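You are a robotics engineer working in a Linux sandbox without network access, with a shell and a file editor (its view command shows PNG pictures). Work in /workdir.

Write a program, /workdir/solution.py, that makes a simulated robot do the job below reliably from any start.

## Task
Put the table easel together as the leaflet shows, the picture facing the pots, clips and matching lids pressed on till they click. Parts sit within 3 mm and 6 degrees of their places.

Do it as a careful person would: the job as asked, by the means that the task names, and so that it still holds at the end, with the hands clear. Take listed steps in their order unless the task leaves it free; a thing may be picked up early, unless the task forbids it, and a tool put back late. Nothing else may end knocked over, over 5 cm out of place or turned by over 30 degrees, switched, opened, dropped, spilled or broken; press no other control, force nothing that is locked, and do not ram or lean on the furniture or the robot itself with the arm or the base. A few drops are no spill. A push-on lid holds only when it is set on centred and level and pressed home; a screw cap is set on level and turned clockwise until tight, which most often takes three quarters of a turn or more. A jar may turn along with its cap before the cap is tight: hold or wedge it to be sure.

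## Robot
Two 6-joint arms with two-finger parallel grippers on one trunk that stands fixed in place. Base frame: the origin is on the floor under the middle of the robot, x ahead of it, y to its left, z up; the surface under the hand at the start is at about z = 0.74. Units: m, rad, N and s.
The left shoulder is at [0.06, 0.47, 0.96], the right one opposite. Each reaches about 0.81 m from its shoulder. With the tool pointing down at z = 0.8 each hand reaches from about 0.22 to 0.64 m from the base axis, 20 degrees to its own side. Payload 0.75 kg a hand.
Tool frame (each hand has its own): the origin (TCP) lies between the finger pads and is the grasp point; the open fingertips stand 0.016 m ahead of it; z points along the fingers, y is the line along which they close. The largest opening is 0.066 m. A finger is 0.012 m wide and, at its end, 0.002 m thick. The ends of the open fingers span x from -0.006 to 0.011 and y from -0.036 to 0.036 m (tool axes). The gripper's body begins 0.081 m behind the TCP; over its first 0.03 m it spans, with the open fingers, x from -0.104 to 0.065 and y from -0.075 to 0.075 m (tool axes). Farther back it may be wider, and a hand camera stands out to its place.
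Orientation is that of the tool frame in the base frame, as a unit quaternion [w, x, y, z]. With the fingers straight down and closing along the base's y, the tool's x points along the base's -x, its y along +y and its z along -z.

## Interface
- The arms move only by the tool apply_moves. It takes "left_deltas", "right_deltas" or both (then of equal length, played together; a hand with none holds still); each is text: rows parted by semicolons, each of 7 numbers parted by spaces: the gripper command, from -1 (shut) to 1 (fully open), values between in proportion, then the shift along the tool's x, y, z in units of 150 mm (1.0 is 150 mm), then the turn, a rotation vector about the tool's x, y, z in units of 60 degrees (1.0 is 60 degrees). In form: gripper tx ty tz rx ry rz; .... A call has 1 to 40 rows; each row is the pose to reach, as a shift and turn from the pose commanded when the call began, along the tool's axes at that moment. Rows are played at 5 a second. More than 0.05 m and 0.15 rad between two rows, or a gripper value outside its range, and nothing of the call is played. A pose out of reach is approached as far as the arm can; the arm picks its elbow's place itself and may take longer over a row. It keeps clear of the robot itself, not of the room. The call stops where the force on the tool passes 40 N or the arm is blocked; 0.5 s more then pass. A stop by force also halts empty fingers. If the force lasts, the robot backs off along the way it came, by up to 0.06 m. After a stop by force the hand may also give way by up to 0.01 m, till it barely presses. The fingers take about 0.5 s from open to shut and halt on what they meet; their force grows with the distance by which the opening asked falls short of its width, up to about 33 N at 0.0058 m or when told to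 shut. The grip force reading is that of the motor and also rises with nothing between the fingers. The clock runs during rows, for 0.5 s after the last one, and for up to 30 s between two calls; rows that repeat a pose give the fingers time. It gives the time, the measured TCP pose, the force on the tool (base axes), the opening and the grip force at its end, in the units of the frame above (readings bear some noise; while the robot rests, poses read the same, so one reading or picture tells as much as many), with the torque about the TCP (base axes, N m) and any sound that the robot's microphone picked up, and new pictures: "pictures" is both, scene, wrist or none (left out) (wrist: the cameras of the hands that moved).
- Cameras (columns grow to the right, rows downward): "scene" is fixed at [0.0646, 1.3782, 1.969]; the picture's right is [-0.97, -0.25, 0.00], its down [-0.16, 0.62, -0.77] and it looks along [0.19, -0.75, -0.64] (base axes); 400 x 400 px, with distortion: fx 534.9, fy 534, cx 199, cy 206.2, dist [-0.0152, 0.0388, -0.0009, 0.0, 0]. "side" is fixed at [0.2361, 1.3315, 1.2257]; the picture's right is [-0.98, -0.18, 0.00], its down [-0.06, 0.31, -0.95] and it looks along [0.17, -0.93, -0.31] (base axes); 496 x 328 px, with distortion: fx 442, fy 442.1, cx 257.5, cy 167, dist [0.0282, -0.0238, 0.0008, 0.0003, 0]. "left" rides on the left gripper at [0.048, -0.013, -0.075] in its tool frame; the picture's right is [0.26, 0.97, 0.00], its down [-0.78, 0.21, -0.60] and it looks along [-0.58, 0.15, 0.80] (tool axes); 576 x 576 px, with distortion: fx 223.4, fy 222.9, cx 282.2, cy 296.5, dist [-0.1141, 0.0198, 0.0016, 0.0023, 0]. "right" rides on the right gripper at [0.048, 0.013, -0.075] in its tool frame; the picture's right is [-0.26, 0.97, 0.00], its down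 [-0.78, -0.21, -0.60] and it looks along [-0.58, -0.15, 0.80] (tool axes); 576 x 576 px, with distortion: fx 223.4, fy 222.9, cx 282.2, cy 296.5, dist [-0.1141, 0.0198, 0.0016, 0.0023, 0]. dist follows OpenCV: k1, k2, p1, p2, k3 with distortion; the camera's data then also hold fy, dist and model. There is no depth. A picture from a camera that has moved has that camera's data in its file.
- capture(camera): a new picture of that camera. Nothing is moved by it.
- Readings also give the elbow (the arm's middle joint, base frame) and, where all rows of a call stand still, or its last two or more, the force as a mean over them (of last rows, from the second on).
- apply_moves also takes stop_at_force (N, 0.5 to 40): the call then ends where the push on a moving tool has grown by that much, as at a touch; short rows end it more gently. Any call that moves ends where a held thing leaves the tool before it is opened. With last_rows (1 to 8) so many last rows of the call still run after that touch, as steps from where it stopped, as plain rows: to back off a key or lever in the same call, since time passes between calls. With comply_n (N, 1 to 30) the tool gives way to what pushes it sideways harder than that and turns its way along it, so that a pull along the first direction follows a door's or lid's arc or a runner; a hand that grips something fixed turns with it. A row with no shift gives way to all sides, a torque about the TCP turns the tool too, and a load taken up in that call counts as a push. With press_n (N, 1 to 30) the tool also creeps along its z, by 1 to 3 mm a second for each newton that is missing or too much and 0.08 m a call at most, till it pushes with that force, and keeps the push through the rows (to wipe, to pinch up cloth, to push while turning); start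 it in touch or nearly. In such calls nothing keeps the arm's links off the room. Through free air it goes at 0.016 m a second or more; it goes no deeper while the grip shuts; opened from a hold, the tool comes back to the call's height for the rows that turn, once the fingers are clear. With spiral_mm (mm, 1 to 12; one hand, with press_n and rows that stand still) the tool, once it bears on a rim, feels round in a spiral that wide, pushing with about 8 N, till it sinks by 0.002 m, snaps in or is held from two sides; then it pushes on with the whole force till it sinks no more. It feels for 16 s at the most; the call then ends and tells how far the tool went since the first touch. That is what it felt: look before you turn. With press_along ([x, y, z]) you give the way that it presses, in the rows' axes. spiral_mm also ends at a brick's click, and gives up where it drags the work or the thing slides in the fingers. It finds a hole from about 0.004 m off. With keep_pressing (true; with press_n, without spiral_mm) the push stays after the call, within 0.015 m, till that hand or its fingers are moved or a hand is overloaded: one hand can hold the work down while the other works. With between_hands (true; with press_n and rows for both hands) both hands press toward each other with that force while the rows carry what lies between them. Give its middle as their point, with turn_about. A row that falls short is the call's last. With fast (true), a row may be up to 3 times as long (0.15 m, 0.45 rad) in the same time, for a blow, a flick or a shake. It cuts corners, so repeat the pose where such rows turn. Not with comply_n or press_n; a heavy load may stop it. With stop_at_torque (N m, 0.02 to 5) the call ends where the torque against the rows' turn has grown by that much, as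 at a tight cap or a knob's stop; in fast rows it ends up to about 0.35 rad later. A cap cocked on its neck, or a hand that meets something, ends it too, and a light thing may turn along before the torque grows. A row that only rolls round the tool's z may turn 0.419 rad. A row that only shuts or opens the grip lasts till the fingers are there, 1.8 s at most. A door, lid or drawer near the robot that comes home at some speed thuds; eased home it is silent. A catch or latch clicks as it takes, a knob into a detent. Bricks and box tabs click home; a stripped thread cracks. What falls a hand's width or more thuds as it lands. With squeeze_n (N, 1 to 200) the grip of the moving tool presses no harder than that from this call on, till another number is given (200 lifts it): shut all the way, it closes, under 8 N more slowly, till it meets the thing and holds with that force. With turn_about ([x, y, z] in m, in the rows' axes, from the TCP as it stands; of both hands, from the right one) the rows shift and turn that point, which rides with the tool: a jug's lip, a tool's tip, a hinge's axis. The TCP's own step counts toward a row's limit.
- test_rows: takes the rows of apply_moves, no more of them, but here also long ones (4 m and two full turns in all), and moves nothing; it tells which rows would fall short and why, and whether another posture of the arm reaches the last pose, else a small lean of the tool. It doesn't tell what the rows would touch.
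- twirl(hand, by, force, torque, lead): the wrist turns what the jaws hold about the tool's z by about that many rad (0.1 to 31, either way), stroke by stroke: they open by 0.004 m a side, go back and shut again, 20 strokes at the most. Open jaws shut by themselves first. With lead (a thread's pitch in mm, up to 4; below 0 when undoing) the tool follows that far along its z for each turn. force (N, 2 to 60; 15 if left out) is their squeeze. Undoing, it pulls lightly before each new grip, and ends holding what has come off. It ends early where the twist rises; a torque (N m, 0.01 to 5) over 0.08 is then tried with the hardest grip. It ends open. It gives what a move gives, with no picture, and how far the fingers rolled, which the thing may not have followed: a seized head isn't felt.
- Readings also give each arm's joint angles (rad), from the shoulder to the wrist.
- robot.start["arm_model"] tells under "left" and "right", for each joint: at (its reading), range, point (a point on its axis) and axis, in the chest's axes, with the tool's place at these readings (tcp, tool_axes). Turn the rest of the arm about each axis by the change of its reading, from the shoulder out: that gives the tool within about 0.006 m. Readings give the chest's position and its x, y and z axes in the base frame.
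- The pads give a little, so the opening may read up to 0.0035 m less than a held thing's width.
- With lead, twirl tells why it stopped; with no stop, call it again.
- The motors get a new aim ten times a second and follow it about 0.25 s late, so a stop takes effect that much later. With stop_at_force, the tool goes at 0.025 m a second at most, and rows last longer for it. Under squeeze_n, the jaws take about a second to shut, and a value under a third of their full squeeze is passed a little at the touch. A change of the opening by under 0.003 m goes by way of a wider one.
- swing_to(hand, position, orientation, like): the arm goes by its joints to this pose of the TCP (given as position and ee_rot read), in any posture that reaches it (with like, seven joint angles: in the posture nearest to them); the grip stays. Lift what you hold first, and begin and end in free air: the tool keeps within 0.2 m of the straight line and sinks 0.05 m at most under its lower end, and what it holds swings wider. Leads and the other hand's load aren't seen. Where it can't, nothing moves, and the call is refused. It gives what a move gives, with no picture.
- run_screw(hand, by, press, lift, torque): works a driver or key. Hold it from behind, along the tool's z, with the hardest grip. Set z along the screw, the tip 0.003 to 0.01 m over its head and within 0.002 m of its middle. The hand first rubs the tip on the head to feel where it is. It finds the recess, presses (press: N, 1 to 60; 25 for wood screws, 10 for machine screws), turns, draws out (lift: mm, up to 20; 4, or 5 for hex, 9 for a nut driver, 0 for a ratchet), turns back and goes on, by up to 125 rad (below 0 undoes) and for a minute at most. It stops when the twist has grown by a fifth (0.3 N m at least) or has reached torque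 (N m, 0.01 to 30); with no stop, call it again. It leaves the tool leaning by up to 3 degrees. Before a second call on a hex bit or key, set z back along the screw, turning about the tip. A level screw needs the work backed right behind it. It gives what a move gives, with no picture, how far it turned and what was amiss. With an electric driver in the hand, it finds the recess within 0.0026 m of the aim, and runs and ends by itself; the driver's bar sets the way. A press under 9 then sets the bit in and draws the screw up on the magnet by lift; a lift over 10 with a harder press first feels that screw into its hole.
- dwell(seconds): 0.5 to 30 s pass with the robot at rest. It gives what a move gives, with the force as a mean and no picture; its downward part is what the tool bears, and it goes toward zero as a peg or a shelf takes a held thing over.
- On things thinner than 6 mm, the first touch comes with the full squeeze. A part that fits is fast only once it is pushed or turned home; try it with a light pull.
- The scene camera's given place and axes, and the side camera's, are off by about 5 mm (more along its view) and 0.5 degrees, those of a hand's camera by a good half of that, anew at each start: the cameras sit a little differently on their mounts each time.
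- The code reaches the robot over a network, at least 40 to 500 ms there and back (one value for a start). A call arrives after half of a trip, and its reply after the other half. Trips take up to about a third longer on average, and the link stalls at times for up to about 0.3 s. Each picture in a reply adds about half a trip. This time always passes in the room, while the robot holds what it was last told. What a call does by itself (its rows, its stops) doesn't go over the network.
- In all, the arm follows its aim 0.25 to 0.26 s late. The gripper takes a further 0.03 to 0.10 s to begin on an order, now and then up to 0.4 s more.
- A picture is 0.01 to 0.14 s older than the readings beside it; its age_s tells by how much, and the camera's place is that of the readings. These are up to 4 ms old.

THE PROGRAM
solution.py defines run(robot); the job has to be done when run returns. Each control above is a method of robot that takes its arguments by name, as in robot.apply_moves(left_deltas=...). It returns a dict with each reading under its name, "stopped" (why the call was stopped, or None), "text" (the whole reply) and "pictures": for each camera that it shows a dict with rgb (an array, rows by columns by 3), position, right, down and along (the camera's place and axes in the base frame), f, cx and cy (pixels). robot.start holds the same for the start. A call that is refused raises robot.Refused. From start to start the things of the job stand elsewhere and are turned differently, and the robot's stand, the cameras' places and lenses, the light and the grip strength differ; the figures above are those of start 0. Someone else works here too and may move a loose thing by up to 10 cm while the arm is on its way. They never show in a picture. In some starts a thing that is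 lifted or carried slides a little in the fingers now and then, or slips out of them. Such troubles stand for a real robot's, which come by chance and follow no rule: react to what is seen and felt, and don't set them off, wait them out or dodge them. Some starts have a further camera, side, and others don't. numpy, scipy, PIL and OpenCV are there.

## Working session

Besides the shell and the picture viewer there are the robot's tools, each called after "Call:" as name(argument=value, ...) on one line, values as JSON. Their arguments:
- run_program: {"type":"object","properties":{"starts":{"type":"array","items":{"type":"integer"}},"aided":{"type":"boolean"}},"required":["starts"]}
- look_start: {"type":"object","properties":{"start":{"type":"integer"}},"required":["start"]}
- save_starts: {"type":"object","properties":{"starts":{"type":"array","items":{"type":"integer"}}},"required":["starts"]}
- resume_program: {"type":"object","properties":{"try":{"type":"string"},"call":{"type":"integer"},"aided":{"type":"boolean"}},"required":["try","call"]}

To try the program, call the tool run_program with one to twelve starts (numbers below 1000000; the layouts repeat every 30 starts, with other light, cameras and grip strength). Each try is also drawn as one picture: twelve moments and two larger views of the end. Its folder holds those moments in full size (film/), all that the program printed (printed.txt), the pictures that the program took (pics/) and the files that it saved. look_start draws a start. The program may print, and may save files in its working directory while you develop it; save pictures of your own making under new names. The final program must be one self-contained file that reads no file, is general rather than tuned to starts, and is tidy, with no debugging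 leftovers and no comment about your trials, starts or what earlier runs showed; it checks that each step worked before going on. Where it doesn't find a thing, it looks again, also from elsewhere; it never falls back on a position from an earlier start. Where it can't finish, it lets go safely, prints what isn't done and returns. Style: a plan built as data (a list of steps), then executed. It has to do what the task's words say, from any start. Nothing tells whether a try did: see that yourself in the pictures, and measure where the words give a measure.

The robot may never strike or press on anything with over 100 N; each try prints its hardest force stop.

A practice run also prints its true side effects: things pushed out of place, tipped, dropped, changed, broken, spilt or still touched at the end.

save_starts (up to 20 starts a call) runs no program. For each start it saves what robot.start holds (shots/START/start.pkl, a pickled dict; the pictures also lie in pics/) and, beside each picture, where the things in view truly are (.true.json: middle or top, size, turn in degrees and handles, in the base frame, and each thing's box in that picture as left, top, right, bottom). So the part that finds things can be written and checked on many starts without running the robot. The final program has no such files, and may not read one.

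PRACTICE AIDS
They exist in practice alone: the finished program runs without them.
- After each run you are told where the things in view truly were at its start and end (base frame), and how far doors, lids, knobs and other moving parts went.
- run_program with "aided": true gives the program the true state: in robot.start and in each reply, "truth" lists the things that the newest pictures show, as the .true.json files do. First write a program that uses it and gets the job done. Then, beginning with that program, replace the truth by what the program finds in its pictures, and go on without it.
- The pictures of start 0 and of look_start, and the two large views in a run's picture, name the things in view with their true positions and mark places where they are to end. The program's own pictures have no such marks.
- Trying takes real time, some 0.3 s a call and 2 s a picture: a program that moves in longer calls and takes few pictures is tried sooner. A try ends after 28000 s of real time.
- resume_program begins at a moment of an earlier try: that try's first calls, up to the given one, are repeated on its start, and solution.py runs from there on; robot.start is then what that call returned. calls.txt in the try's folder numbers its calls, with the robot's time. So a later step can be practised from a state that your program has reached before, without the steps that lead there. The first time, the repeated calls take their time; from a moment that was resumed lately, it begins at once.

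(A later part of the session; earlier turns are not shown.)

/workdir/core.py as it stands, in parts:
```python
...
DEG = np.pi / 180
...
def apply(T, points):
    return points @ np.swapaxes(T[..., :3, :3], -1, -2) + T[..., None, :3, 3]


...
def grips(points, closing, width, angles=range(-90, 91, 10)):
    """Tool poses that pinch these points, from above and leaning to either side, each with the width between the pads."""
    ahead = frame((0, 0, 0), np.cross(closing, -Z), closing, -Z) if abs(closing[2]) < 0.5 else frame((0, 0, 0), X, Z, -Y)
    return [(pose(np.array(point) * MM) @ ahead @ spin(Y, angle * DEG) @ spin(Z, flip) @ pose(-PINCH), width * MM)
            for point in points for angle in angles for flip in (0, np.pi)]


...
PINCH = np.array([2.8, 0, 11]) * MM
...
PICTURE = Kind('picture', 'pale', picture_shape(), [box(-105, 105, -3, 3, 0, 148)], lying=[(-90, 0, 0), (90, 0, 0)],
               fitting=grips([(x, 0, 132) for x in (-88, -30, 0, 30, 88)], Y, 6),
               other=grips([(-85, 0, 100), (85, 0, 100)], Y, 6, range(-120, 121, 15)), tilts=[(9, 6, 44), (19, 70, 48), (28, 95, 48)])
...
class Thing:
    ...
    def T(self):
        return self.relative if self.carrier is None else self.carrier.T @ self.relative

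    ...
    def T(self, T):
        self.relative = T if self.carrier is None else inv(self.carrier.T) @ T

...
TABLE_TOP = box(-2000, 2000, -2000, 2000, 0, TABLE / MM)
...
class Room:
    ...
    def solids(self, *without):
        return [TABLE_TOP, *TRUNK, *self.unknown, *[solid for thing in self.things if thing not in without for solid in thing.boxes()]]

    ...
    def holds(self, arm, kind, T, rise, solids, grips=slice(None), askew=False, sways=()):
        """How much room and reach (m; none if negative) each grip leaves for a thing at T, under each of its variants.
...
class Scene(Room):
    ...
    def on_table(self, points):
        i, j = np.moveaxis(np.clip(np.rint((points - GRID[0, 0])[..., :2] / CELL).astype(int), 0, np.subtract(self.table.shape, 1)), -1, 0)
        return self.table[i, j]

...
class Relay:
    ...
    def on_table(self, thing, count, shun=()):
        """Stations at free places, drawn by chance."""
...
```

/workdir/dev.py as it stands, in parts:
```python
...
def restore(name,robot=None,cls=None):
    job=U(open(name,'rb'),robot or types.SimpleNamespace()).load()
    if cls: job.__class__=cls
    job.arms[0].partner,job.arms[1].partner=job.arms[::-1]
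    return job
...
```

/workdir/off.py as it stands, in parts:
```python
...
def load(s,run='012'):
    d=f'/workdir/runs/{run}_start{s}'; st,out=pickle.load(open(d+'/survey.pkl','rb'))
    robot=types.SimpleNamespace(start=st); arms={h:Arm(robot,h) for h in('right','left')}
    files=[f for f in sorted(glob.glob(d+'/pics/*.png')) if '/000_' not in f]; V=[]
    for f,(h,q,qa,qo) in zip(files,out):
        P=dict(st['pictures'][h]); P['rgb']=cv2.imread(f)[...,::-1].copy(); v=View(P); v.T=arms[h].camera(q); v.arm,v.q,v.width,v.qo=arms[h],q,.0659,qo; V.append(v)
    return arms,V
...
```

```bash
cd /workdir; export OMP_NUM_THREADS=1 OPENBLAS_NUM_THREADS=1; cat > t12.py <<'E'
from dev import *
import glob
for f in ['044_start14/ck_159','031_start2/ck_169','031_start23/ck_113']:
    j=restore(glob.glob('runs/'+f+'*')[0],cls=Job); a=j.arms[1]
    print(f,a.load and a.load.T[:3].round(2).tolist(), a.q.round(2))
edges=[]
for n in range(30):
    j=restore(f'scenes/{n}.pkl',cls=Job)
    row=[]
    for y in (-.45,-.3,0,.3,.45):
        xs=np.arange(0.1,0.6,0.005); on=j.on_table(np.c_[xs,xs*0+y,xs*0]); row.append(xs[on.argmax()] if on.any() else np.nan)
    ys=np.arange(-.8,.8,.005); on=j.on_table(np.c_[ys*0+.45,ys,ys*0])
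    print(n,np.round(row,2),ys[on].min().round(2),ys[on].max().round(2))
E
python3 t12.py; grep -n "def table" -A22 src/f_seek.py
```

```text
044_start14/ck_159 [[-0.93, 0.19, 0.3, 0.29], [-0.23, -0.97, -0.09, 0.36], [0.28, -0.15, 0.95, 1.09]] [ 0.58 -0.31  1.7  -0.17  1.75 -2.36]
031_start2/ck_169 [[0.56, 0.06, 0.82, 0.5], [0.82, 0.11, -0.57, 0.19], [-0.13, 0.99, 0.02, 0.88]] [ 0.51  0.69  1.07  0.13  1.38 -1.64]
031_start23/ck_113 [[0.07, 1.0, 0.03, 0.35], [-1.0, 0.07, 0.04, 0.39], [0.04, -0.03, 1.0, 0.95]] [ 0.16 -0.16  2.05  0.19  1.2  -1.4 ]
0 [0.22 0.22 0.22 0.22 0.22] -0.59 0.69
1 [0.23 0.23 0.23 0.23 0.23] -0.6 0.6
2 [0.32 0.32 0.32 0.32 0.32] -0.68 0.59
3 [0.23 0.23 0.23 0.23 0.23] -0.6 0.6
4 [0.23 0.23 0.23 0.23 0.23] -0.6 0.6
5 [0.22 0.22 0.22 0.22 0.23] -0.59 0.69
6 [0.23 0.23 0.23 0.23 0.23] -0.6 0.6
7 [0.27 0.27 0.27 0.27 0.27] -0.69 0.59
8 [0.23 0.23 0.23 0.23 0.23] -0.6 0.6
9 [0.22 0.22 0.22 0.22 0.22] -0.59 0.69
10 [0.23 0.23 0.23 0.23 0.23] -0.6 0.6
11 [0.23 0.23 0.23 0.23 0.23] -0.6 0.6
12 [0.23 0.23 0.23 0.23 0.23] -0.6 0.6
13 [0.22 0.22 0.22 0.23 0.23] -0.69 0.59
14 [0.23 0.23 0.23 0.23 0.23] -0.6 0.6
15 [0.23 0.23 0.23 0.23 0.23] -0.6 0.6
16 [0.23 0.23 0.23 0.23 0.23] -0.6 0.6
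17 [0.23 0.23 0.23 0.23 0.23] -0.6 0.6
18 [0.32 0.32 0.32 0.32 0.32] -0.69 0.59
19 [0.27 0.27 0.27 0.28 0.28] -0.69 0.59
20 [0.23 0.23 0.23 0.23 0.23] -0.6 0.6
21 [0.27 0.27 0.27 0.27 0.27] -0.54 0.74
22 [0.23 0.23 0.23 0.23 0.23] -0.6 0.6
23 [0.23 0.23 0.23 0.23 0.23] -0.6 0.6
24 [0.23 0.23 0.23 0.23 0.23] -0.6 0.6
25 [0.23 0.23 0.23 0.23 0.23] -0.6 0.6
26 [0.22 0.22 0.22 0.22 0.22] -0.74 0.54
27 [0.23 0.23 0.23 0.23 0.23] -0.6 0.6
28 [0.16 0.16 0.16 0.16 0.16] -0.64 0.64
29 [0.22 0.22 0.22 0.22 0.22] -0.74 0.54
68:    def table(self):
69-        """The cells that belong to the table."""
70-        blue = cv2.morphologyEx((self.of('blue', 0) > 0.5).astype(np.uint8), cv2.MORPH_OPEN, np.ones((5, 5)))
71-        _, labels, sizes, _ = cv2.connectedComponentsWithStats(blue)
72-        cells = np.argwhere(blue * (sizes[labels, cv2.CC_STAT_AREA] > 1500))
73-        if not len(cells):
74-            raise Trouble('the table is not in view')
75-        corners = cv2.boxPoints(cv2.minAreaRect(cells[:, ::-1].astype(np.int32)))
76-        return cv2.erode(cv2.fillConvexPoly(np.zeros_like(blue), np.rint(corners).astype(np.int32), 1), np.ones((5, 5))) > 0
77-
78-    def guesses(self, kind):
79-        """The poses at which a thing's colour fills its outline and stops there, each after its score, best first."""
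80-        reach = np.arange(-int(kind.shape.radius / CELL) - 5, int(kind.shape.radius / CELL) + 6) * CELL
81-        patch = np.stack(np.meshgrid(reach, reach, [TABLE], indexing='ij'), -1)[:, :, 0]
82-        found = []
83-        for lying, stance in enumerate(kind.stances):
84-            height = 0.02 if kind is LEAFLET else apply(stance, kind.skin)[:, 2].max() - TABLE
85-            levels = {LEVELS[abs(LEVELS - share * height).argmin()] for share in (0.35, 0.75)}
86-            maps = {level: self.of(kind.colour, level) for level in levels}
87-            turns = 1 if lying else len(kind.symmetries)
88-            poses = spin(Z, np.arange(0, 360 / turns, 15 if turns > 2 else 10) * DEG) @ stance
89-            poses = shifted(poses, -apply(poses, kind.shape.middle)[:, 0] * [1, 1, 0])
90-            scores = np.zeros((len(poses), *GRID.shape[:2]), np.float32)
```

```bash
cd /workdir; export OMP_NUM_THREADS=1 OPENBLAS_NUM_THREADS=1; sed -n '/^left side/,/^right side/p' runs/044_start20/log.txt | cut -c1-150; ls runs/044_start15/ck*trouble*; python3 - <<'E'
from dev import *
import glob
j=restore(sorted(glob.glob('runs/044_start15/ck*trouble*'))[0],cls=Job); p=j.steps[4].part
P=apply(PICTURE.grips,PINCH[None])[:,0]
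for a in j.arms:
  for label,sol in (('all',j.solids(p)),('none',[TABLE_TOP])):
    m=j.holds(a,PICTURE,p.T,Z*0,sol)[0]; k=np.argsort(-m)[:4]; print(a.name,label,[((P[i]*1e3).round().tolist(),round(m[i]*1e3,1),round(np.arccos(-PICTURE.grips[i,2,2])/DEG)) for i in k])
E
```

```text
left side
  leg side [ 0.58 -0.19  0.76] right [  0.  14. 120.] lean 50 variant 0 [0.35 0.17 0.75] True None
  #72 confirm side True [ -1.3   0.1   0.7 |  0.3   1.7  -0.0]
  #74 confirm side True [  0.0  -0.5   0.4 | -0.1  -0.8  -0.0]
  width 0.008
    look   [[-0.9, -1.5, 24.9], [-0.9, -1.5, 24.9]] [-0. -0.  0.] [-11.3 -25.6  -0.5] [0.94 0.85]
    line   [[-5.0, -1.1, 24.4], [-5.1, -1.1, 24.1]] [-0.3  5.   0.1] [-13.1 -26.2  -0.2] []
    close  [[-4.7, -0.0, 23.4], [-4.7, -0.0, 23.4]] [0.  5.1 0. ] [ 5.9 13.2  2.2] []
    close  [[-4.4, -1.6, 15.3], [-4.4, -1.6, 15.0]] [-0.3  5.  -0.1] [3.1 5.  4.4] []
    in     [[-1.5, 5.7, 13.2], [-1.5, 5.6, 14.4]] [ 1.3  0.2 -0. ] [ 4.9 10.3 12.9] []
    look   [[-2.4, 1.3, 14.2], [-2.6, 1.3, 13.4]] [-0.8  0.8  0.2] [ 4.9 10.3 12.9] [0.94 0.81]
    look   [[-2.5, 0.8, 25.0], [-2.8, 0.8, 24.3]] [-0.8  0.6  0.3] [-0.9 -2.2 -8.9] [0.95 0.8 ]
    line   [[3.9, -0.4, 22.9], [3.9, -0.4, 22.6]] [-0.3 -5.  -0. ] [ 8.7 22.3 -7.3] []
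    close  [[4.5, -0.5, 22.5], [4.4, -0.5, 22.3]] [-0.3 -5.   0.1] [ 6.3 21.7 -3.9] []
    close  [[5.2, 0.6, 19.4], [5.0, 0.6, 19.6]] [ 0.2 -5.2  0.1] [ 2.9 11.4  2.2] []
    in     [[-2.6, 6.0, 13.3], [-2.7, 6.0, 14.7]] [1.4 0.1 0.2] [ 3.4 14.2 13.9] []
    look   [[0.6, 1.6, 14.3], [0.8, 1.6, 13.6]] [-0.8 -1.2 -0.3] [ 3.4 14.2 13.9] [0.94 0.86]
    look   [[0.4, 1.7, 24.5], [0.5, 1.7, 23.8]] [-0.8 -1.  -0.1] [-0.5 -1.2 -9.7] [0.95 0.88]
    line   [[-3.9, -0.1, 22.4], [-3.9, -0.1, 22.4]] [-0.   4.8  0. ] [12.9 28.6 -4.4] []
    close  [[-4.9, -1.3, 22.2], [-4.9, -1.3, 21.9]] [-0.3  5.1 -0. ] [-2.3 -5.  -1.1] []
    close  [[-4.9, 0.8, 16.8], [-4.7, 0.8, 17.0]] [ 0.2  5.2 -0.2] [3.2 5.6 4.4] []
    in     [[-0.5, 3.9, 13.9], [-0.5, 3.9, 14.8]] [1.  0.4 0. ] [ 0.2  0.2 12. ] []
    look   [[-1.6, 0.8, 13.5], [-2.1, 0.8, 13.3]] [-0.1  1.5  0.5] [ 0.2  0.2 12. ] [0.94 0.81]
    look   [[-2.2, 0.4, 25.4], [-2.6, 0.4, 24.9]] [-0.5  1.2  0.4] [-1.3 -1.5 -9.3] [0.95 0.84]
    line   [[4.2, -0.4, 24.2], [4.1, -0.4, 24.1]] [-0.1 -4.9  0.1] [10.6 26.7 -5.9] []
    close  [[4.0, 0.8, 24.1], [3.8, 0.8, 24.3]] [ 0.3 -4.9  0.2] [1.2 5.9 4.8] []
    close  [[5.6, -0.3, 15.1], [5.8, -0.3, 15.0]] [-0.1 -5.  -0.3] [ -3.6 -13.1   3. ] []
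    in     [[-0.6, 5.2, 14.0], [-0.8, 5.2, 15.1]] [ 1.2 -0.5  0.2] [ 2.4 13.4 13.3] []
    look   [[2.4, 1.1, 14.5], [2.5, 1.1, 13.7]] [-0.8 -1.5 -0.2] [ 2.4 13.4 13.3] [0.94 0.86]
the left side does not go in
left side
  leg side [0.35 0.17 0.79] right [  0.  14. 120.] lean 50 variant 0 [0.35 0.17 0.75] True None
    look   [[0.6, -1.6, 24.3], [0.7, -1.6, 24.2]] [-0.1 -0.3 -0.1] [10.5 20.8 -6.5] [0.94 0.88]
    line   [[-3.5, -1.1, 24.9], [-3.6, -1.1, 24.6]] [-0.3  4.8  0.1] [-12.9 -23.1   0.2] []
    close  [[-5.1, -0.7, 20.1], [-5.1, -0.7, 19.9]] [-0.2  5.2 -0. ] [2.2 5.6 4.4] []
    close  [[-3.2, -0.5, 19.0], [-3.1, -0.5, 18.9]] [-0.1  4.7 -0.1] [6.1 9.8 1.1] []
    in     [[-0.3, -2.0, 1.7], [-0.2, -2.0, 1.3]] [-0.4  0.2 -0.1] [-1.8 -3.8  7.4] []
    look   [[0.6, -0.1, 0.6], [0.4, -0.1, 1.0]] [0.4 0.4 0.2] [-1.8 -3.8  7.4] [0.93 0.81]
    down   [[-0.1, -0.1, 0.9], [-0.3, -0.1, 1.1]] [0.2 0.1 0.2] [-3.6 -9.3  8.5] []
    push5  [[-0.4, 0.3, 0.8], [-0.4, 0.3, 1.1]] [0.3 0.1 0.1] [ -3.6 -11.3  10.3] []
    ease   [[-0.3, 0.1, 1.3], [-0.3, 0.1, 1.0]] [-0.3 -0.1  0.1] [ -8.1 -20.1   4.1] []
    left [ 0.3  0.2  0.5  0.1  0.1 -0.2] [np.float64(0.88)]
right side
runs/044_start15/ck_395_trouble.pkl
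runs/044_start15/ck_398_trouble.pkl
right all [([88.0, 0.0, 132.0], np.float64(0.3), 70), ([88.0, 0.0, 132.0], np.float64(-0.0), 60), ([85.0, 0.0, 100.0], np.float64(-0.0), 15), ([88.0, 0.0, 132.0], np.float64(-0.1), 70)]
right none [([88.0, 0.0, 132.0], np.float64(12.0), 50), ([88.0, 0.0, 132.0], np.float64(12.0), 50), ([88.0, 0.0, 132.0], np.float64(12.0), 70), ([88.0, 0.0, 132.0], np.float64(12.0), 70)]
left all [([-88.0, 0.0, 132.0], np.float64(0.3), 60), ([-88.0, 0.0, 132.0], np.float64(-0.0), 50), ([-88.0, 0.0, 132.0], np.float64(-0.0), 70), ([88.0, 0.0, 132.0], np.float64(-0.1), 70)]
left none [([-30.0, 0.0, 132.0], np.float64(12.0), 70), ([-30.0, 0.0, 132.0], np.float64(12.0), 70), ([-30.0, 0.0, 132.0], np.float64(12.0), 80), ([-30.0, 0.0, 132.0], np.float64(12.0), 80)]
```

```bash
cd /workdir; ls; wc -l src/*.py; cat src/h_room.py
```

```text
__pycache__
an1.py
an2.py
base.py
build.py
cal005.py
cal012.pkl
campose005.pkl
colours.pkl
core.py
dev.py
devrun.py
ed.py
feas.py
feas2.py
fitarm.py
fitbase.py
fitdim.py
layouts.py
meas.py
mk.sh
mkscenes.py
mont.py
o1.txt
o2.txt
off.py
paper.py
pics
pm.py
runs
scenes
shots
sol_037.py
solution.py
src
start0
stuck
t1.py
t10.py
t11.py
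t12.py
t2.py
t3.py
t4.py
t5.py
t6.py
t7.py
t8.py
t9.py
v
why.py
z.py
   108 src/a_pose.py
    69 src/b_kin.py
   109 src/c_shape.py
   203 src/d_parts.py
   122 src/e_view.py
   122 src/f_match.py
   146 src/f_seek.py
   179 src/g_arm.py
   188 src/h_room.py
   178 src/i_scene.py
   207 src/j_plan.py
   166 src/k_hand.py
   117 src/k_insert.py
   122 src/k_relay.py
   280 src/l_job.py
  2316 total
# ---------------------------------------------------------------- moving among the things

MARGIN = 0.022  # kept from all things while travelling
BACK = 0.06  # how far from a thing the hand begins to reach for it


def aimed(place, heading, lean, roll):
    """A tool pose that leans from straight down toward a heading (degrees)."""
    return pose(place) @ spin(Z, heading * DEG) @ spin(Y, np.pi - lean * DEG) @ spin(Z, roll * DEG)


class Route:
    """The search for a free way of one arm: a tree of joint angles grows from either end until the two meet."""
    WEIGHTS = np.array([0.5, 0.5, 0.4, 0.25, 0.3, 0.25])

    def __init__(self, room, arm, goal):
        self.room, self.arm, self.ends, self.solids = room, arm, np.array([arm.q, goal]), room.solids(arm.load)
        self.tools, self.space, self.caution = arm.true(self.ends), room.space(arm, self.ends, self.solids), 1

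    def free(self, q):
        """Whether joint angles leave the margin, which narrows toward ends that lie in tight places, and keep a pot upright."""
        arm = self.arm
        away = norm(arm.true(q)[:, None, :3, 3] - self.tools[:, :3, 3], axis=2)
        needed = (self.space - np.maximum(0.15 * self.space, MM) + 0.2 * self.caution ** 2 * away).min(1)
        free = self.room.space(arm, q, self.solids) >= np.minimum(MARGIN * (1 + self.caution) / 2, needed)
        if arm.load and arm.load.kind in POTS.values():
            tilts = np.arccos((arm.true(np.vstack([self.ends, q])) @ arm.load.relative)[:, 2, 2].clip(-1, 1))
            free &= tilts[2:] < tilts[:2].max() + 20 * DEG
        return free

    def advance(self, starts, targets):
        """How far the arm gets from each start toward its target."""
        legs = [np.vstack([start, self.arm.between(start, target, 0.012)]) for start, target in zip(starts, targets)]
        free = np.split(self.free(np.vstack(legs)), np.cumsum([len(leg) for leg in legs])[:-1])
        return np.array([leg[np.argmin([*each[1:], False])] for leg, each in zip(legs, free)])

    def grow(self, tree, targets):
        """Adds branches toward some targets to a tree (a list of ways from its root) and returns them."""
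        stems = [tree[k] for k in cdist(targets * self.WEIGHTS, [way[-1] * self.WEIGHTS for way in tree]).argmin(1)]
        branches = [[*stem, tip] for stem, tip in zip(stems, self.advance([stem[-1] for stem in stems], targets))]
        tree += [way for way in branches if (way[-1] != way[-2]).any()]
        return branches

    def targets(self, tree, count=60):
        """Joint angles drawn by chance, above the tree's tips and above the straight way."""
        tips = np.array([tree[k][-1] for k in RANDOM.integers(len(tree), size=count)])
        share, size = RANDOM.uniform(-1, 1, (count, 1)).clip(0), RANDOM.uniform(0.2, 1, (count, 1))
        tools = self.arm.true(tips + share * (self.ends.sum(0) - tree[0][0] - tips))
        scatter = RANDOM.normal(size=(count, 6)) * spread(35, 12) + np.pad(Z * 0.1 - tools[:, :3, 2] * 0.04, ((0, 0), (0, 3)))
        ease, q = self.arm.ease(nudge(tools, scatter * size * (1 + share)))
        return np.vstack([self.ends.sum(0) - tree[0][0], q[ease > 0][:12]])

    def shorten(self, way):
        kept = [0]
        while kept[-1] < len(way) - 1:
            later = way[kept[-1] + 1:]
            reached = (self.advance([way[kept[-1]]] * len(later), later) == later).all(1)
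            kept.append(kept[-1] + 1 + np.flatnonzero(reached).max(initial=0))
        return way[kept]

    def find(self):
        """Joint angles to pass through, or None."""
        if (self.advance(self.ends[:1], self.ends[1:]) == self.ends[1]).all():
            return self.ends
        trees, found = [[[end]] for end in self.ends], []
        for turn, self.caution in enumerate(np.linspace(1.3, 0, 40).clip(0, 1)):
            own, other = trees[turn % 2], trees[1 - turn % 2]
            branches = self.grow(own, self.targets(own))
            for way, back in zip(branches, self.grow(other, np.array([way[-1] for way in branches]))):
                if (way[-1] == back[-1]).all():
                    found.append(np.array(way + back[-2::-1])[::1 - 2 * (turn % 2)])
            if found:
                length = lambda way: norm(np.diff(way, axis=0) * self.WEIGHTS, axis=1).sum()
                return min(map(self.shorten, sorted(found, key=length)[:2]), key=length)


class Room:
    """The two arms and the things on the table, and ways for an arm to get about without touching any."""

    def __init__(self, robot):
        self.robot, self.arms, self.things = robot, [Arm(robot, 'right'), Arm(robot, 'left')], []
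        self.unknown = []  # solids that fill places where there may be something
        self.arms[0].partner, self.arms[1].partner = self.arms[::-1]

    def all(self, *kinds):
        return [thing for thing in self.things if thing.kind in kinds]

    def solids(self, *without):
        return [TABLE_TOP, *TRUNK, *self.unknown, *[solid for thing in self.things if thing not in without for solid in thing.boxes()]]

    def space(self, arm, q, solids, width=None):
        """For joint angles, how far the arm and its load stay from the solids and from the other arm."""
        centres, radii = arm.balls(q, width)
        others, other_radii = arm.partner.balls(arm.partner.q)
        if arm.load:
            centres = np.concatenate([centres, apply(arm.true(q) @ arm.load.relative, arm.load.kind.skin)], 1)
            radii = np.r_[radii, np.zeros(len(arm.load.kind.skin))]
        least = clearance(centres, radii, solids)
        near = norm(centres - others.mean(0), axis=2).min(1) < 0.45
        gaps = cdist(centres[near, ::2].reshape(-1, 3), others[::2]) - other_radii[::2]
        least[near] = np.minimum(least[near], (gaps.min(1).reshape(-1, len(radii[::2])) - radii[::2]).min(1, initial=1) - 0.02)
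        return least

    def route(self, arm, goal):
        return Route(self, arm, goal).find()

    def travel(self, arm, goal, nodes=None, short=0):
        """Goes to joint angles by a free way, or until the tool is so far short of them."""
        arm.trim, arm.drift = np.eye(4), np.zeros(6)
        arm.settle()
        nodes = self.route(arm, goal) if nodes is None else nodes
        if nodes is None:
            raise Trouble(f'the {arm.name} arm finds no free way')
        path = np.vstack([np.vstack([arm.between(start, end), end]) for start, end in zip(nodes, nodes[1:])])[:-1]
        path = path[:max(1, (apart(arm.tool(path), arm.tool(goal))[0] >= short).sum())]
        stopped = arm.follow(path)
        if stopped or abs(arm.q - path[-1]).max() > 0.1:
            raise Trouble(f'the {arm.name} arm was held up' + (f': {stopped}' if stopped else ''))
        if apart(arm.T, arm.true(path[-1]))[0] > 0.011:
            print('  resync', arm.q - path[-1])  # DEV
            arm.swing(path[-1])

    def back_off(self, arm):
        """Draws a hand that is among the things straight back and up, as far as that brings it nearer to nothing."""
        ways = np.array([-arm.T[:3, 2] * back * (not arm.load) + Z * up for back in (0.09, 0.06, 0.03, 0) for up in (0.08, 0.04, 0.02, 0)])
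        solids = self.solids(arm.load)
        least = min(self.space(arm, arm.q[None], solids)[0], MARGIN) - MM
        if least > 0.02 and arm.T[2, 3] > TABLE + 0.2:
            return
        for way in ways[np.argsort(-norm(ways, axis=1))][:-1]:
            ease, q = arm.ease(shifted(arm.T, np.outer(np.linspace(0.15, 1, 8), way)))
            if ease.min() > -0.005 and self.space(arm, q, solids).min() > least:
                return arm.follow(q)

    def viewpoints(self, arm, points, ranges, without=(), liking=lambda directions: 0):
        """Joint angles from which the arm's camera shows these points well, best first."""
        middle = points.mean(0)
        azimuth, elevation, distance = [a.ravel() for a in np.meshgrid(np.arange(0, 360, 15) * DEG, np.arange(15, 90, 14) * DEG, ranges)]
        sights = spin(Z, azimuth) @ spin(Y, np.pi / 2 + elevation)
        eyes = middle - sights[:, :3, 2] * distance[:, None]
        cameras = shifted(sights, eyes)[:, None] @ spin(Z, np.arange(0, 360, 20) * DEG) @ spin(X, -28 * DEG)
        ease, q = arm.ease(cameras @ inv(arm.mount))
        usable = np.nonzero(ease > 0.005)
        space = np.full(ease.shape, -1.0)
        space[usable] = self.space(arm, q[usable], self.solids(arm.load), OPEN)
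        merits = np.where(space > MARGIN, np.minimum(space, 0.035) * 5 + np.minimum(ease, 0.03) * 3 - 0.06 * abs(q - arm.q).max(-1), -9)
        centres, radii = arm.partner.balls(arm.partner.q)
        found = []
        for k in np.flatnonzero(merits.max(1) > -9):
            rays = points - eyes[k]
            along = np.clip((centres - eyes[k]) @ rays.T / dot(rays, rays), 0, 1)
            hidden = (norm(centres[:, None] - eyes[k] - along[..., None] * rays, axis=2) < radii[:, None] + 3 * MM).any(0)
            hidden |= distances(eyes[k] + np.multiply.outer(np.linspace(0, 1, 20), rays), TRUNK[0]).min(0) < 0.012
            for shape, T in blockers_of(thing for thing in self.things if thing not in without):
                local = apply(inv(T), np.vstack([eyes[k], points]))
                hidden |= shape.hides(local[0], local[1:])
            merit = merits[k].max() + 1.5 * (1 - hidden.mean()) - 0.5 * np.log(distance[k]) + liking(-sights[k, :3, 2])
            found.append((merit, k, q[k, merits[k].argmax()]))
        return [q for *_, q in sorted(found, reverse=True)]

    def visit(self, arm, choices):
        """Goes to the first of some joint angles that can be got to; False if none can."""
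        for q in choices[:4]:
            nodes = self.route(arm, q)
            if nodes is not None:
                self.travel(arm, q, nodes)
                return True
        return False

    def holds(self, arm, kind, T, rise, solids, grips=slice(None), askew=False, sways=()):
        """How much room and reach (m; none if negative) each grip leaves for a thing at T, under each of its variants.

        The hand comes or goes open along its fingers, and shut along `rise`. It also needs room to sway the thing."""
        count = len(kind.variants if askew else kind.symmetries)
        tools, *swayed = [(T @ kind.variants[:count] @ sway)[:, None] @ kind.grips[grips] for sway in (np.eye(4), *sways)]
        ease, q = arm.ease(np.array([tools, tools @ pose(-Z * BACK / 2), tools @ pose(-Z * BACK), shifted(tools, rise), *swayed]))
        merits = np.minimum(ease[:4].min(0) / 2, 0.012)
        merits[len(kind.symmetries):, kind.widths[grips] > 0.01] = -1
        own = [] if kind is BASE else Thing(kind, T).boxes()
        for k in range(len(q)):
            usable = np.nonzero(merits > 0)
            if len(usable[0]):
                centres, radii = arm.balls(q[k][usable], kind.widths[grips][usable[1]] + kind.gapes[usable[0]])
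                space = np.minimum(clearance(centres, radii, solids, 0.015), 3 * clearance(centres, radii, own[:9 * (k < 3)], 0.005))
                merits[usable] = np.minimum(merits[usable], space - MM)
        return merits
```

```bash
cd /workdir; cat src/l_job.py
```

```text
# ---------------------------------------------------------------- the job

def between_poses(poses, count):
    """A smooth way along some poses."""
    track = np.c_[poses[:, :2, 3], np.unwrap(yaw_of(poses))]
    fine = np.array([np.interp(np.linspace(0, len(poses) - 1, count), np.arange(len(poses)), column) for column in track.T]).T
    mirrored = np.vstack([2 * fine[0] - fine[:0:-1], fine, 2 * fine[-1] - fine[-2::-1]])
    x, y, yaw = gaussian_filter1d(mirrored, 0.7 * count / len(poses), axis=0)[count - 1:2 * count - 1].T
    return pose(np.c_[x, y, np.full(count, TABLE)], np.outer(yaw, Z))


class Job(Hands):
    """Carries the plan out."""

    def __init__(self, robot):
        super().__init__(robot)
        self.stubborn, self.setbacks = set(), 0

    def slide_base(self, way):
        """Pinches the base and slides it as far along a way as one grip allows."""
        riders = [thing for thing in self.things if thing.carrier is self.base]
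        way, options = between_poses(way, 2 * len(way) - 1), []
        solids = [self.solids(self.base, *riders) + [solid for thing in riders for solid in thing.boxes(T @ thing.relative)] for T in way]
        for arm in [arm for arm in self.arms if not arm.load]:
            worst = np.minimum.accumulate([self.holds(arm, BASE, T, Z * 0, around)[0] for T, around in zip(way, solids)])
            counts = (worst > 0.002).sum(0)
            worth = counts * np.where(BASE.fitting, 1, 0.4) + np.where(worst > 0.002, worst, 1).min(0) * 100 - 3 * BASE.grips[:, 2, 2]
            number = np.where(counts > 1, worth, -9).argmax()
            options.append((worth[number] * (counts[number] > 1), arm.side, arm, number, counts[number]))
        _, _, arm, number, count = max(options)
        if count < 2:
            raise Trouble('no hand can slide the base')
        print('  slide', arm.name, BASE.fitting[number], count, 'of', len(way))  # DEV
        self.park(arm.partner)
        self.grasp(arm, self.base, number)
        arm.follow(arm.solve(way[1:count] @ inv(self.base.relative)))
        self.release(arm)
        self.base.T = level(self.base.T)
        if self.compare([self.look(arm)], sd=spread(8, 5))[self.base] < 0.6:
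            raise Lost(self.base, 'is not where it was slid to')

    def place_base(self, steps):
        """Slides the base to where the arms can do the steps, first clearing its way."""
        for _ in range(10):
            sites = Sites(self, steps)
            way, obstacles = sites.best()
            print('  base', self.base.T[:2, 3].round(2), round(yaw_of(self.base.T) / DEG), '->', way[-1][:2, 3].round(2), round(yaw_of(way[-1]) / DEG), [t.kind.name for t in obstacles])  # DEV
            for thing in obstacles:
                self.put_aside(thing, [solid for T in way for solid in self.base.boxes(T)] + sites.built(way[-1], len(steps)))
            if not set(obstacles) & self.stubborn:
                if len(way) == 1:
                    return
                self.slide_base(way)

    def put_aside(self, thing, shun):
        """Sets a thing down elsewhere, clear of some solids; if that can't be done, it counts as stubborn."""
        relay = Relay(self, thing.kind)
        try:
            for _ in range(3):
                leg = relay.plan([thing], relay.on_table(thing, 30, shun) or [relay.start(thing)])
                self.carry_out(leg)
                if leg.last:
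                    return self.set_down(leg.arm, leg.T)
        except Stuck:
            self.stubborn.add(thing)

    def carry_out(self, leg):
        """Takes the thing and, unless this is the last leg, brings it to its station."""
        print('  leg', leg.thing.kind.name, leg.thing.T[:3, 3].round(2), leg.arm.name, (apply(leg.thing.kind.grips[leg.grip], PINCH[None])[0] / MM).round(), 'lean %.0f' % (np.arccos(-leg.thing.kind.grips[leg.grip][2, 2]) / DEG), 'variant', leg.variant, leg.T[:3, 3].round(2), leg.last, leg.taker)  # DEV
        if not leg.arm.load:
            self.grasp(leg.arm, leg.thing, leg.grip, leg.variant)
            self.lift(leg.arm, way_out(leg.thing))
        if leg.taker:
            self.hand_over(leg.arm, leg.T, *leg.taker)
        elif not leg.last:
            self.set_down(leg.arm, leg.T)

    def fit(self, step):
        """Brings a part to its place, over as many legs as it takes."""
        for _ in range(5):
            relay, T = Relay(self, step.kind, 0.5 * self.setbacks), self.base.T @ step.give() @ step.entry
            loose = [thing for thing in self.all(step.kind) if thing.carrier is None]
            over_base = [thing for thing in loose if distances(np.r_[thing.middle[:2], TABLE], self.base.boxes()[0]) < 0.001]
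            things = [arm.load for arm in self.arms if arm.load] or over_base or loose
            if not things:
                raise Lost(Thing(step.kind, T), 'is nowhere to be seen')
            goal = relay.station(self.solids(*things), T, way_in(step, T), sways=step.sways())
            goal.costs += np.where(np.tile(step.kind.fitting, 2), [3 * step.failed_holds.count(hold) for hold in relay.holds], np.inf)
            leg = relay.plan(things, [goal])
            self.carry_out(leg)
            if leg.last:
                return Insertion(self, leg.arm, step, step.entry @ inv(T) @ leg.T).run()
        raise Trouble(f'the {step.name} does not get to its place')

    def verify(self, step):
        """Measures how a step's part has come to lie, if need be from elsewhere, and notes whether that is its place."""
        part, parts = step.part, [other.part for other in [*step.on, step]]
        for attempt in range(3):
            if attempt:
                self.peer(part.middle, part.kind.shape.radius / 2)
            views, fits = [self.look(arm) for arm in self.arms], []
            for part.relative in (step.home(), part.relative):
                fits.append((self.compare(views, parts)[part], len(fits), part.relative))
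                if fits[-1][0] > 0.85:
                    break
            quality, _, part.relative = max(fits)
            print('    left', *[(other.error() / spread(1, 1)).round(1) for other in [*step.on, step]], [round(fit[0], 2) for fit in fits])  # DEV
            step.done = quality > 0.55 and (step.within(5, 10) if step.clicks else step.within(2.7, 5.8))
            if step.done:
                return
        if quality < 0.55:
            raise Lost(step.undo(), 'is not in its place')

    def do(self, step):
        """Fits a part. If it is off its place it is fitted anew, but a small error is not chased for ever."""
        print(step.name)  # DEV
        if step.part is None:
            self.fit(step)
        self.verify(step)
        if not step.done and not (step.refits > 1 and step.within(5, 10)):
            step.refits += 1
            step.undo()
            raise Trouble(f'the {step.name} is not quite in its place')
        self.ck(step.name)  # DEV

    def push_back(self, step):
        """With shut fingers, pushes the foot of the picture back until it lies against the sides."""
        spot = self.base.T @ step.place @ at(0, -3, 32)
        turns = np.array(list(itertools.product(range(-50, 51, 25), range(100, 141, 10), range(0, 360, 30)))) * DEG
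        tools = spot @ spin(Z, turns[:, 0]) @ spin(X, -turns[:, 1]) @ spin(Z, turns[:, 2]) @ pose(-PINCH - Z * 0.0065)
        way, options = spot[:3, 1], []
        for arm in self.arms:
            ease, q = arm.ease(np.array([shifted(tools, -way * 0.02), tools]))
            space = np.minimum(self.space(arm, q[0], self.solids(), 0), self.space(arm, q[1], self.solids(step.part), 0))
            merits = np.minimum(np.minimum(ease.min(0), 0.02), space) + 0.005 * tools[:, :3, 2] @ way
            options.append((merits.max(), arm.side, arm, tools[merits.argmax()]))
        merit, _, arm, tool = max(options)
        print('  push', arm.name, merit, tool[:3, 2] @ way)  # DEV
        if merit < 0.008:
            raise Trouble(f'no hand reaches the foot of the {step.name}')
        arm.opening, tool = 0, inv(self.base.T) @ tool
        self.approach(arm, shifted(self.base.T @ tool, -way * 0.02))
        if self.compare([self.look(arm)], [side.part for side in step.on])[self.base] < 0.6:
            raise Lost(self.base, 'cannot be made out')
        arm.press(shifted(self.base.T @ tool, np.outer(np.arange(-16, 3, 2) * MM, way)), way, np.linspace(-4, 2, 10).clip(0))
        print('  pushed', (inv(self.base.T @ tool) @ arm.T)[:3, 3] @ tool[:3, :3].T / MM)  # DEV
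        arm.line(shifted(self.base.T @ tool, -way * 0.025))
        arm.opening, step.part.relative = OPEN, shifted(step.place, X * step.error()[0])

    def centre(self, step):
        """Pinches the picture and slides it sideways to its place."""
        merits = np.array([self.holds(arm, PICTURE, step.part.T, Z * 0, self.solids(step.part), PICTURE.fitting)[0] for arm in self.arms])
        side, number = np.unravel_index((merits - 0.02 * abs(PICTURE.grips[PICTURE.fitting, 0, 3])).argmax(), merits.shape)
        if merits[side, number] <= 0:
            raise Trouble(f'no hand reaches the top of the {step.name}')
        centred = shifted(step.part.relative, -X * step.error()[0])
        self.grasp(self.arms[side], step.part, number)
        insertion = Insertion(self, self.arms[side], step, centred)
        insertion.look()
        insertion.leave()
        step.part.relative = step.place

    def face(self, step, steps):
        """Measures from the front how the picture lies, and takes the clips to have moved with it."""
        part = step.part
        for _ in range(3):
            arm = self.peer(part.middle, 0.1, -5 * part.T[:3, 1])
            if arm:
                views, bearers = [self.look(arm)], [side.part for side in step.on]
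                self.compare(views, bearers)
                part.T = match(views, [(PICTURE, part.T)], spread([8, 1, 0.5], 0.5), self.blockers(part), part.T) @ part.T
                for clip in [other for other in steps if step in other.on]:
                    clip.part.relative = clip.give() @ clip.home()
                quality = self.compare(views, [*bearers, part])[part]
                print('    face', round(quality, 2), (step.error() / spread(1, 1)).round(1))  # DEV
                if quality > 0.7:
                    return step.error()
        raise Trouble(f'the {step.name} cannot be made out')

    def look_over(self, steps):
        """Sets the picture right if later steps have shifted it, and sees that every part is still in its place."""
        picture = next(step for step in steps if step.kind is PICTURE)
        for _ in range(4):
            sideways, back, _, tilt = self.face(picture, steps)[:4]
            if abs(sideways) > 2 * MM:
                self.centre(picture)
            elif (back + 0.115 * tilt) / 2 < -2 * MM:  # it rests on the sides 0.115 m up, so both tell where its foot is
                self.push_back(picture)
            else:
                break
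        unseen = [step for step in steps if step.kind not in POTS.values()]
        for _ in range(4):
            if unseen and self.peer(np.mean([step.part.middle for step in unseen], 0), 0.1):
                quality = self.compare([self.look(arm) for arm in self.arms], [step.part for step in unseen])
                print('    over', *[f'{step.name} {quality[step.part]:.2f} {(step.error()[:3] / MM).round(1)}' for step in unseen], sep='\n      ')  # DEV
                unseen = [step for step in unseen if quality[step.part] < 0.5 or not step.within(3, 6)]
        for step in unseen:
            step.done = False

    def recover(self, trouble, steps):
        """Gets the hands clear after something went wrong, and finds out again where things are if need be."""
        try:
            for arm in self.arms:
                self.check_grip(arm)
        except Lost as lost:
            print(lost)
            trouble = lost
        for arm in self.arms:
            self.back_off(arm)
        if isinstance(trouble, Lost):
            self.search(trouble.thing)
        elif isinstance(trouble, Stuck):
            self.make_room(trouble.thing, steps)
        elif self.setbacks % 3 == 1:
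            self.take_stock(self.sweep())

    def make_room(self, thing, steps):
        """By turns: takes a closer look at a thing that no hand can move, moves the easel, and clears its neighbour away."""
        neighbours = [other for other in self.all(RAIL, CLIP, *POTS.values(), *LIDS.values()) if other.carrier is None and other is not thing]
        gaps = [clearance(apply(thing.T, thing.kind.skin)[None], 0, other.boxes(), 0.08)[0] for other in neighbours]
        if self.setbacks % 3 == 0 and thing.carrier is None:
            self.search(thing)
        elif self.setbacks % 3 == 2 and thing.carrier is None and min(gaps, default=1) < 0.08:
            self.put_aside(neighbours[np.argmin(gaps)], [(pose(thing.middle), Z * 0.01, thing.kind.shape.radius + 0.08)])
        else:
            self.place_base(steps)

    def attempt(self, task, subject, steps):
        """Does a task, again and again until it has worked. False if it never does."""
        for self.setbacks in range(9):
            try:
                task(subject)
                return True
            except (Trouble, self.robot.Refused) as trouble:
                print(trouble)
                self.ck('trouble')  # DEV
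                try:
                    self.recover(trouble, steps)
                except (Trouble, self.robot.Refused) as more:
                    print(more)
                self.unknown = []
        return False

    def work(self, steps):
        """Places the base, does the steps in their order and looks the easel over; it stops at a task that can't be done."""
        tasks = [(self.place_base, steps), *[(self.do, step) for step in steps], (self.look_over, steps)]
        return all(self.attempt(task, subject, steps) for task, subject in tasks)

    def prepare(self):
        """Finds everything and returns the plan, or None."""
        for _ in range(3):
            try:
                self.survey()
                return leaflet_steps(self.wells)
            except (Trouble, self.robot.Refused) as trouble:
                print(trouble)

    def let_go(self):
        """Sets down whatever is still held and takes the hands away."""
        for arm in self.arms * 2:
            try:
                if arm.load:
                    relay = Relay(self, arm.load.kind)
                    leg = relay.plan([arm.load], relay.on_table(arm.load, 40))
                    self.set_down(arm, leg.T)
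                self.park(arm)
            except (Trouble, self.robot.Refused) as trouble:
                print(trouble)


def run(robot):
    job = Job(robot)
    steps = job.prepare()
    if steps is None:
        print('Nothing is done: the parts could not be made out.')
        return
    finished = job.work(steps)
    job.let_go()
    left = [step.name for step in steps if not step.done] + ['the last check'] * (not finished)
    print('Not done: ' + ', '.join(left) if left else 'The easel is put together.')
```

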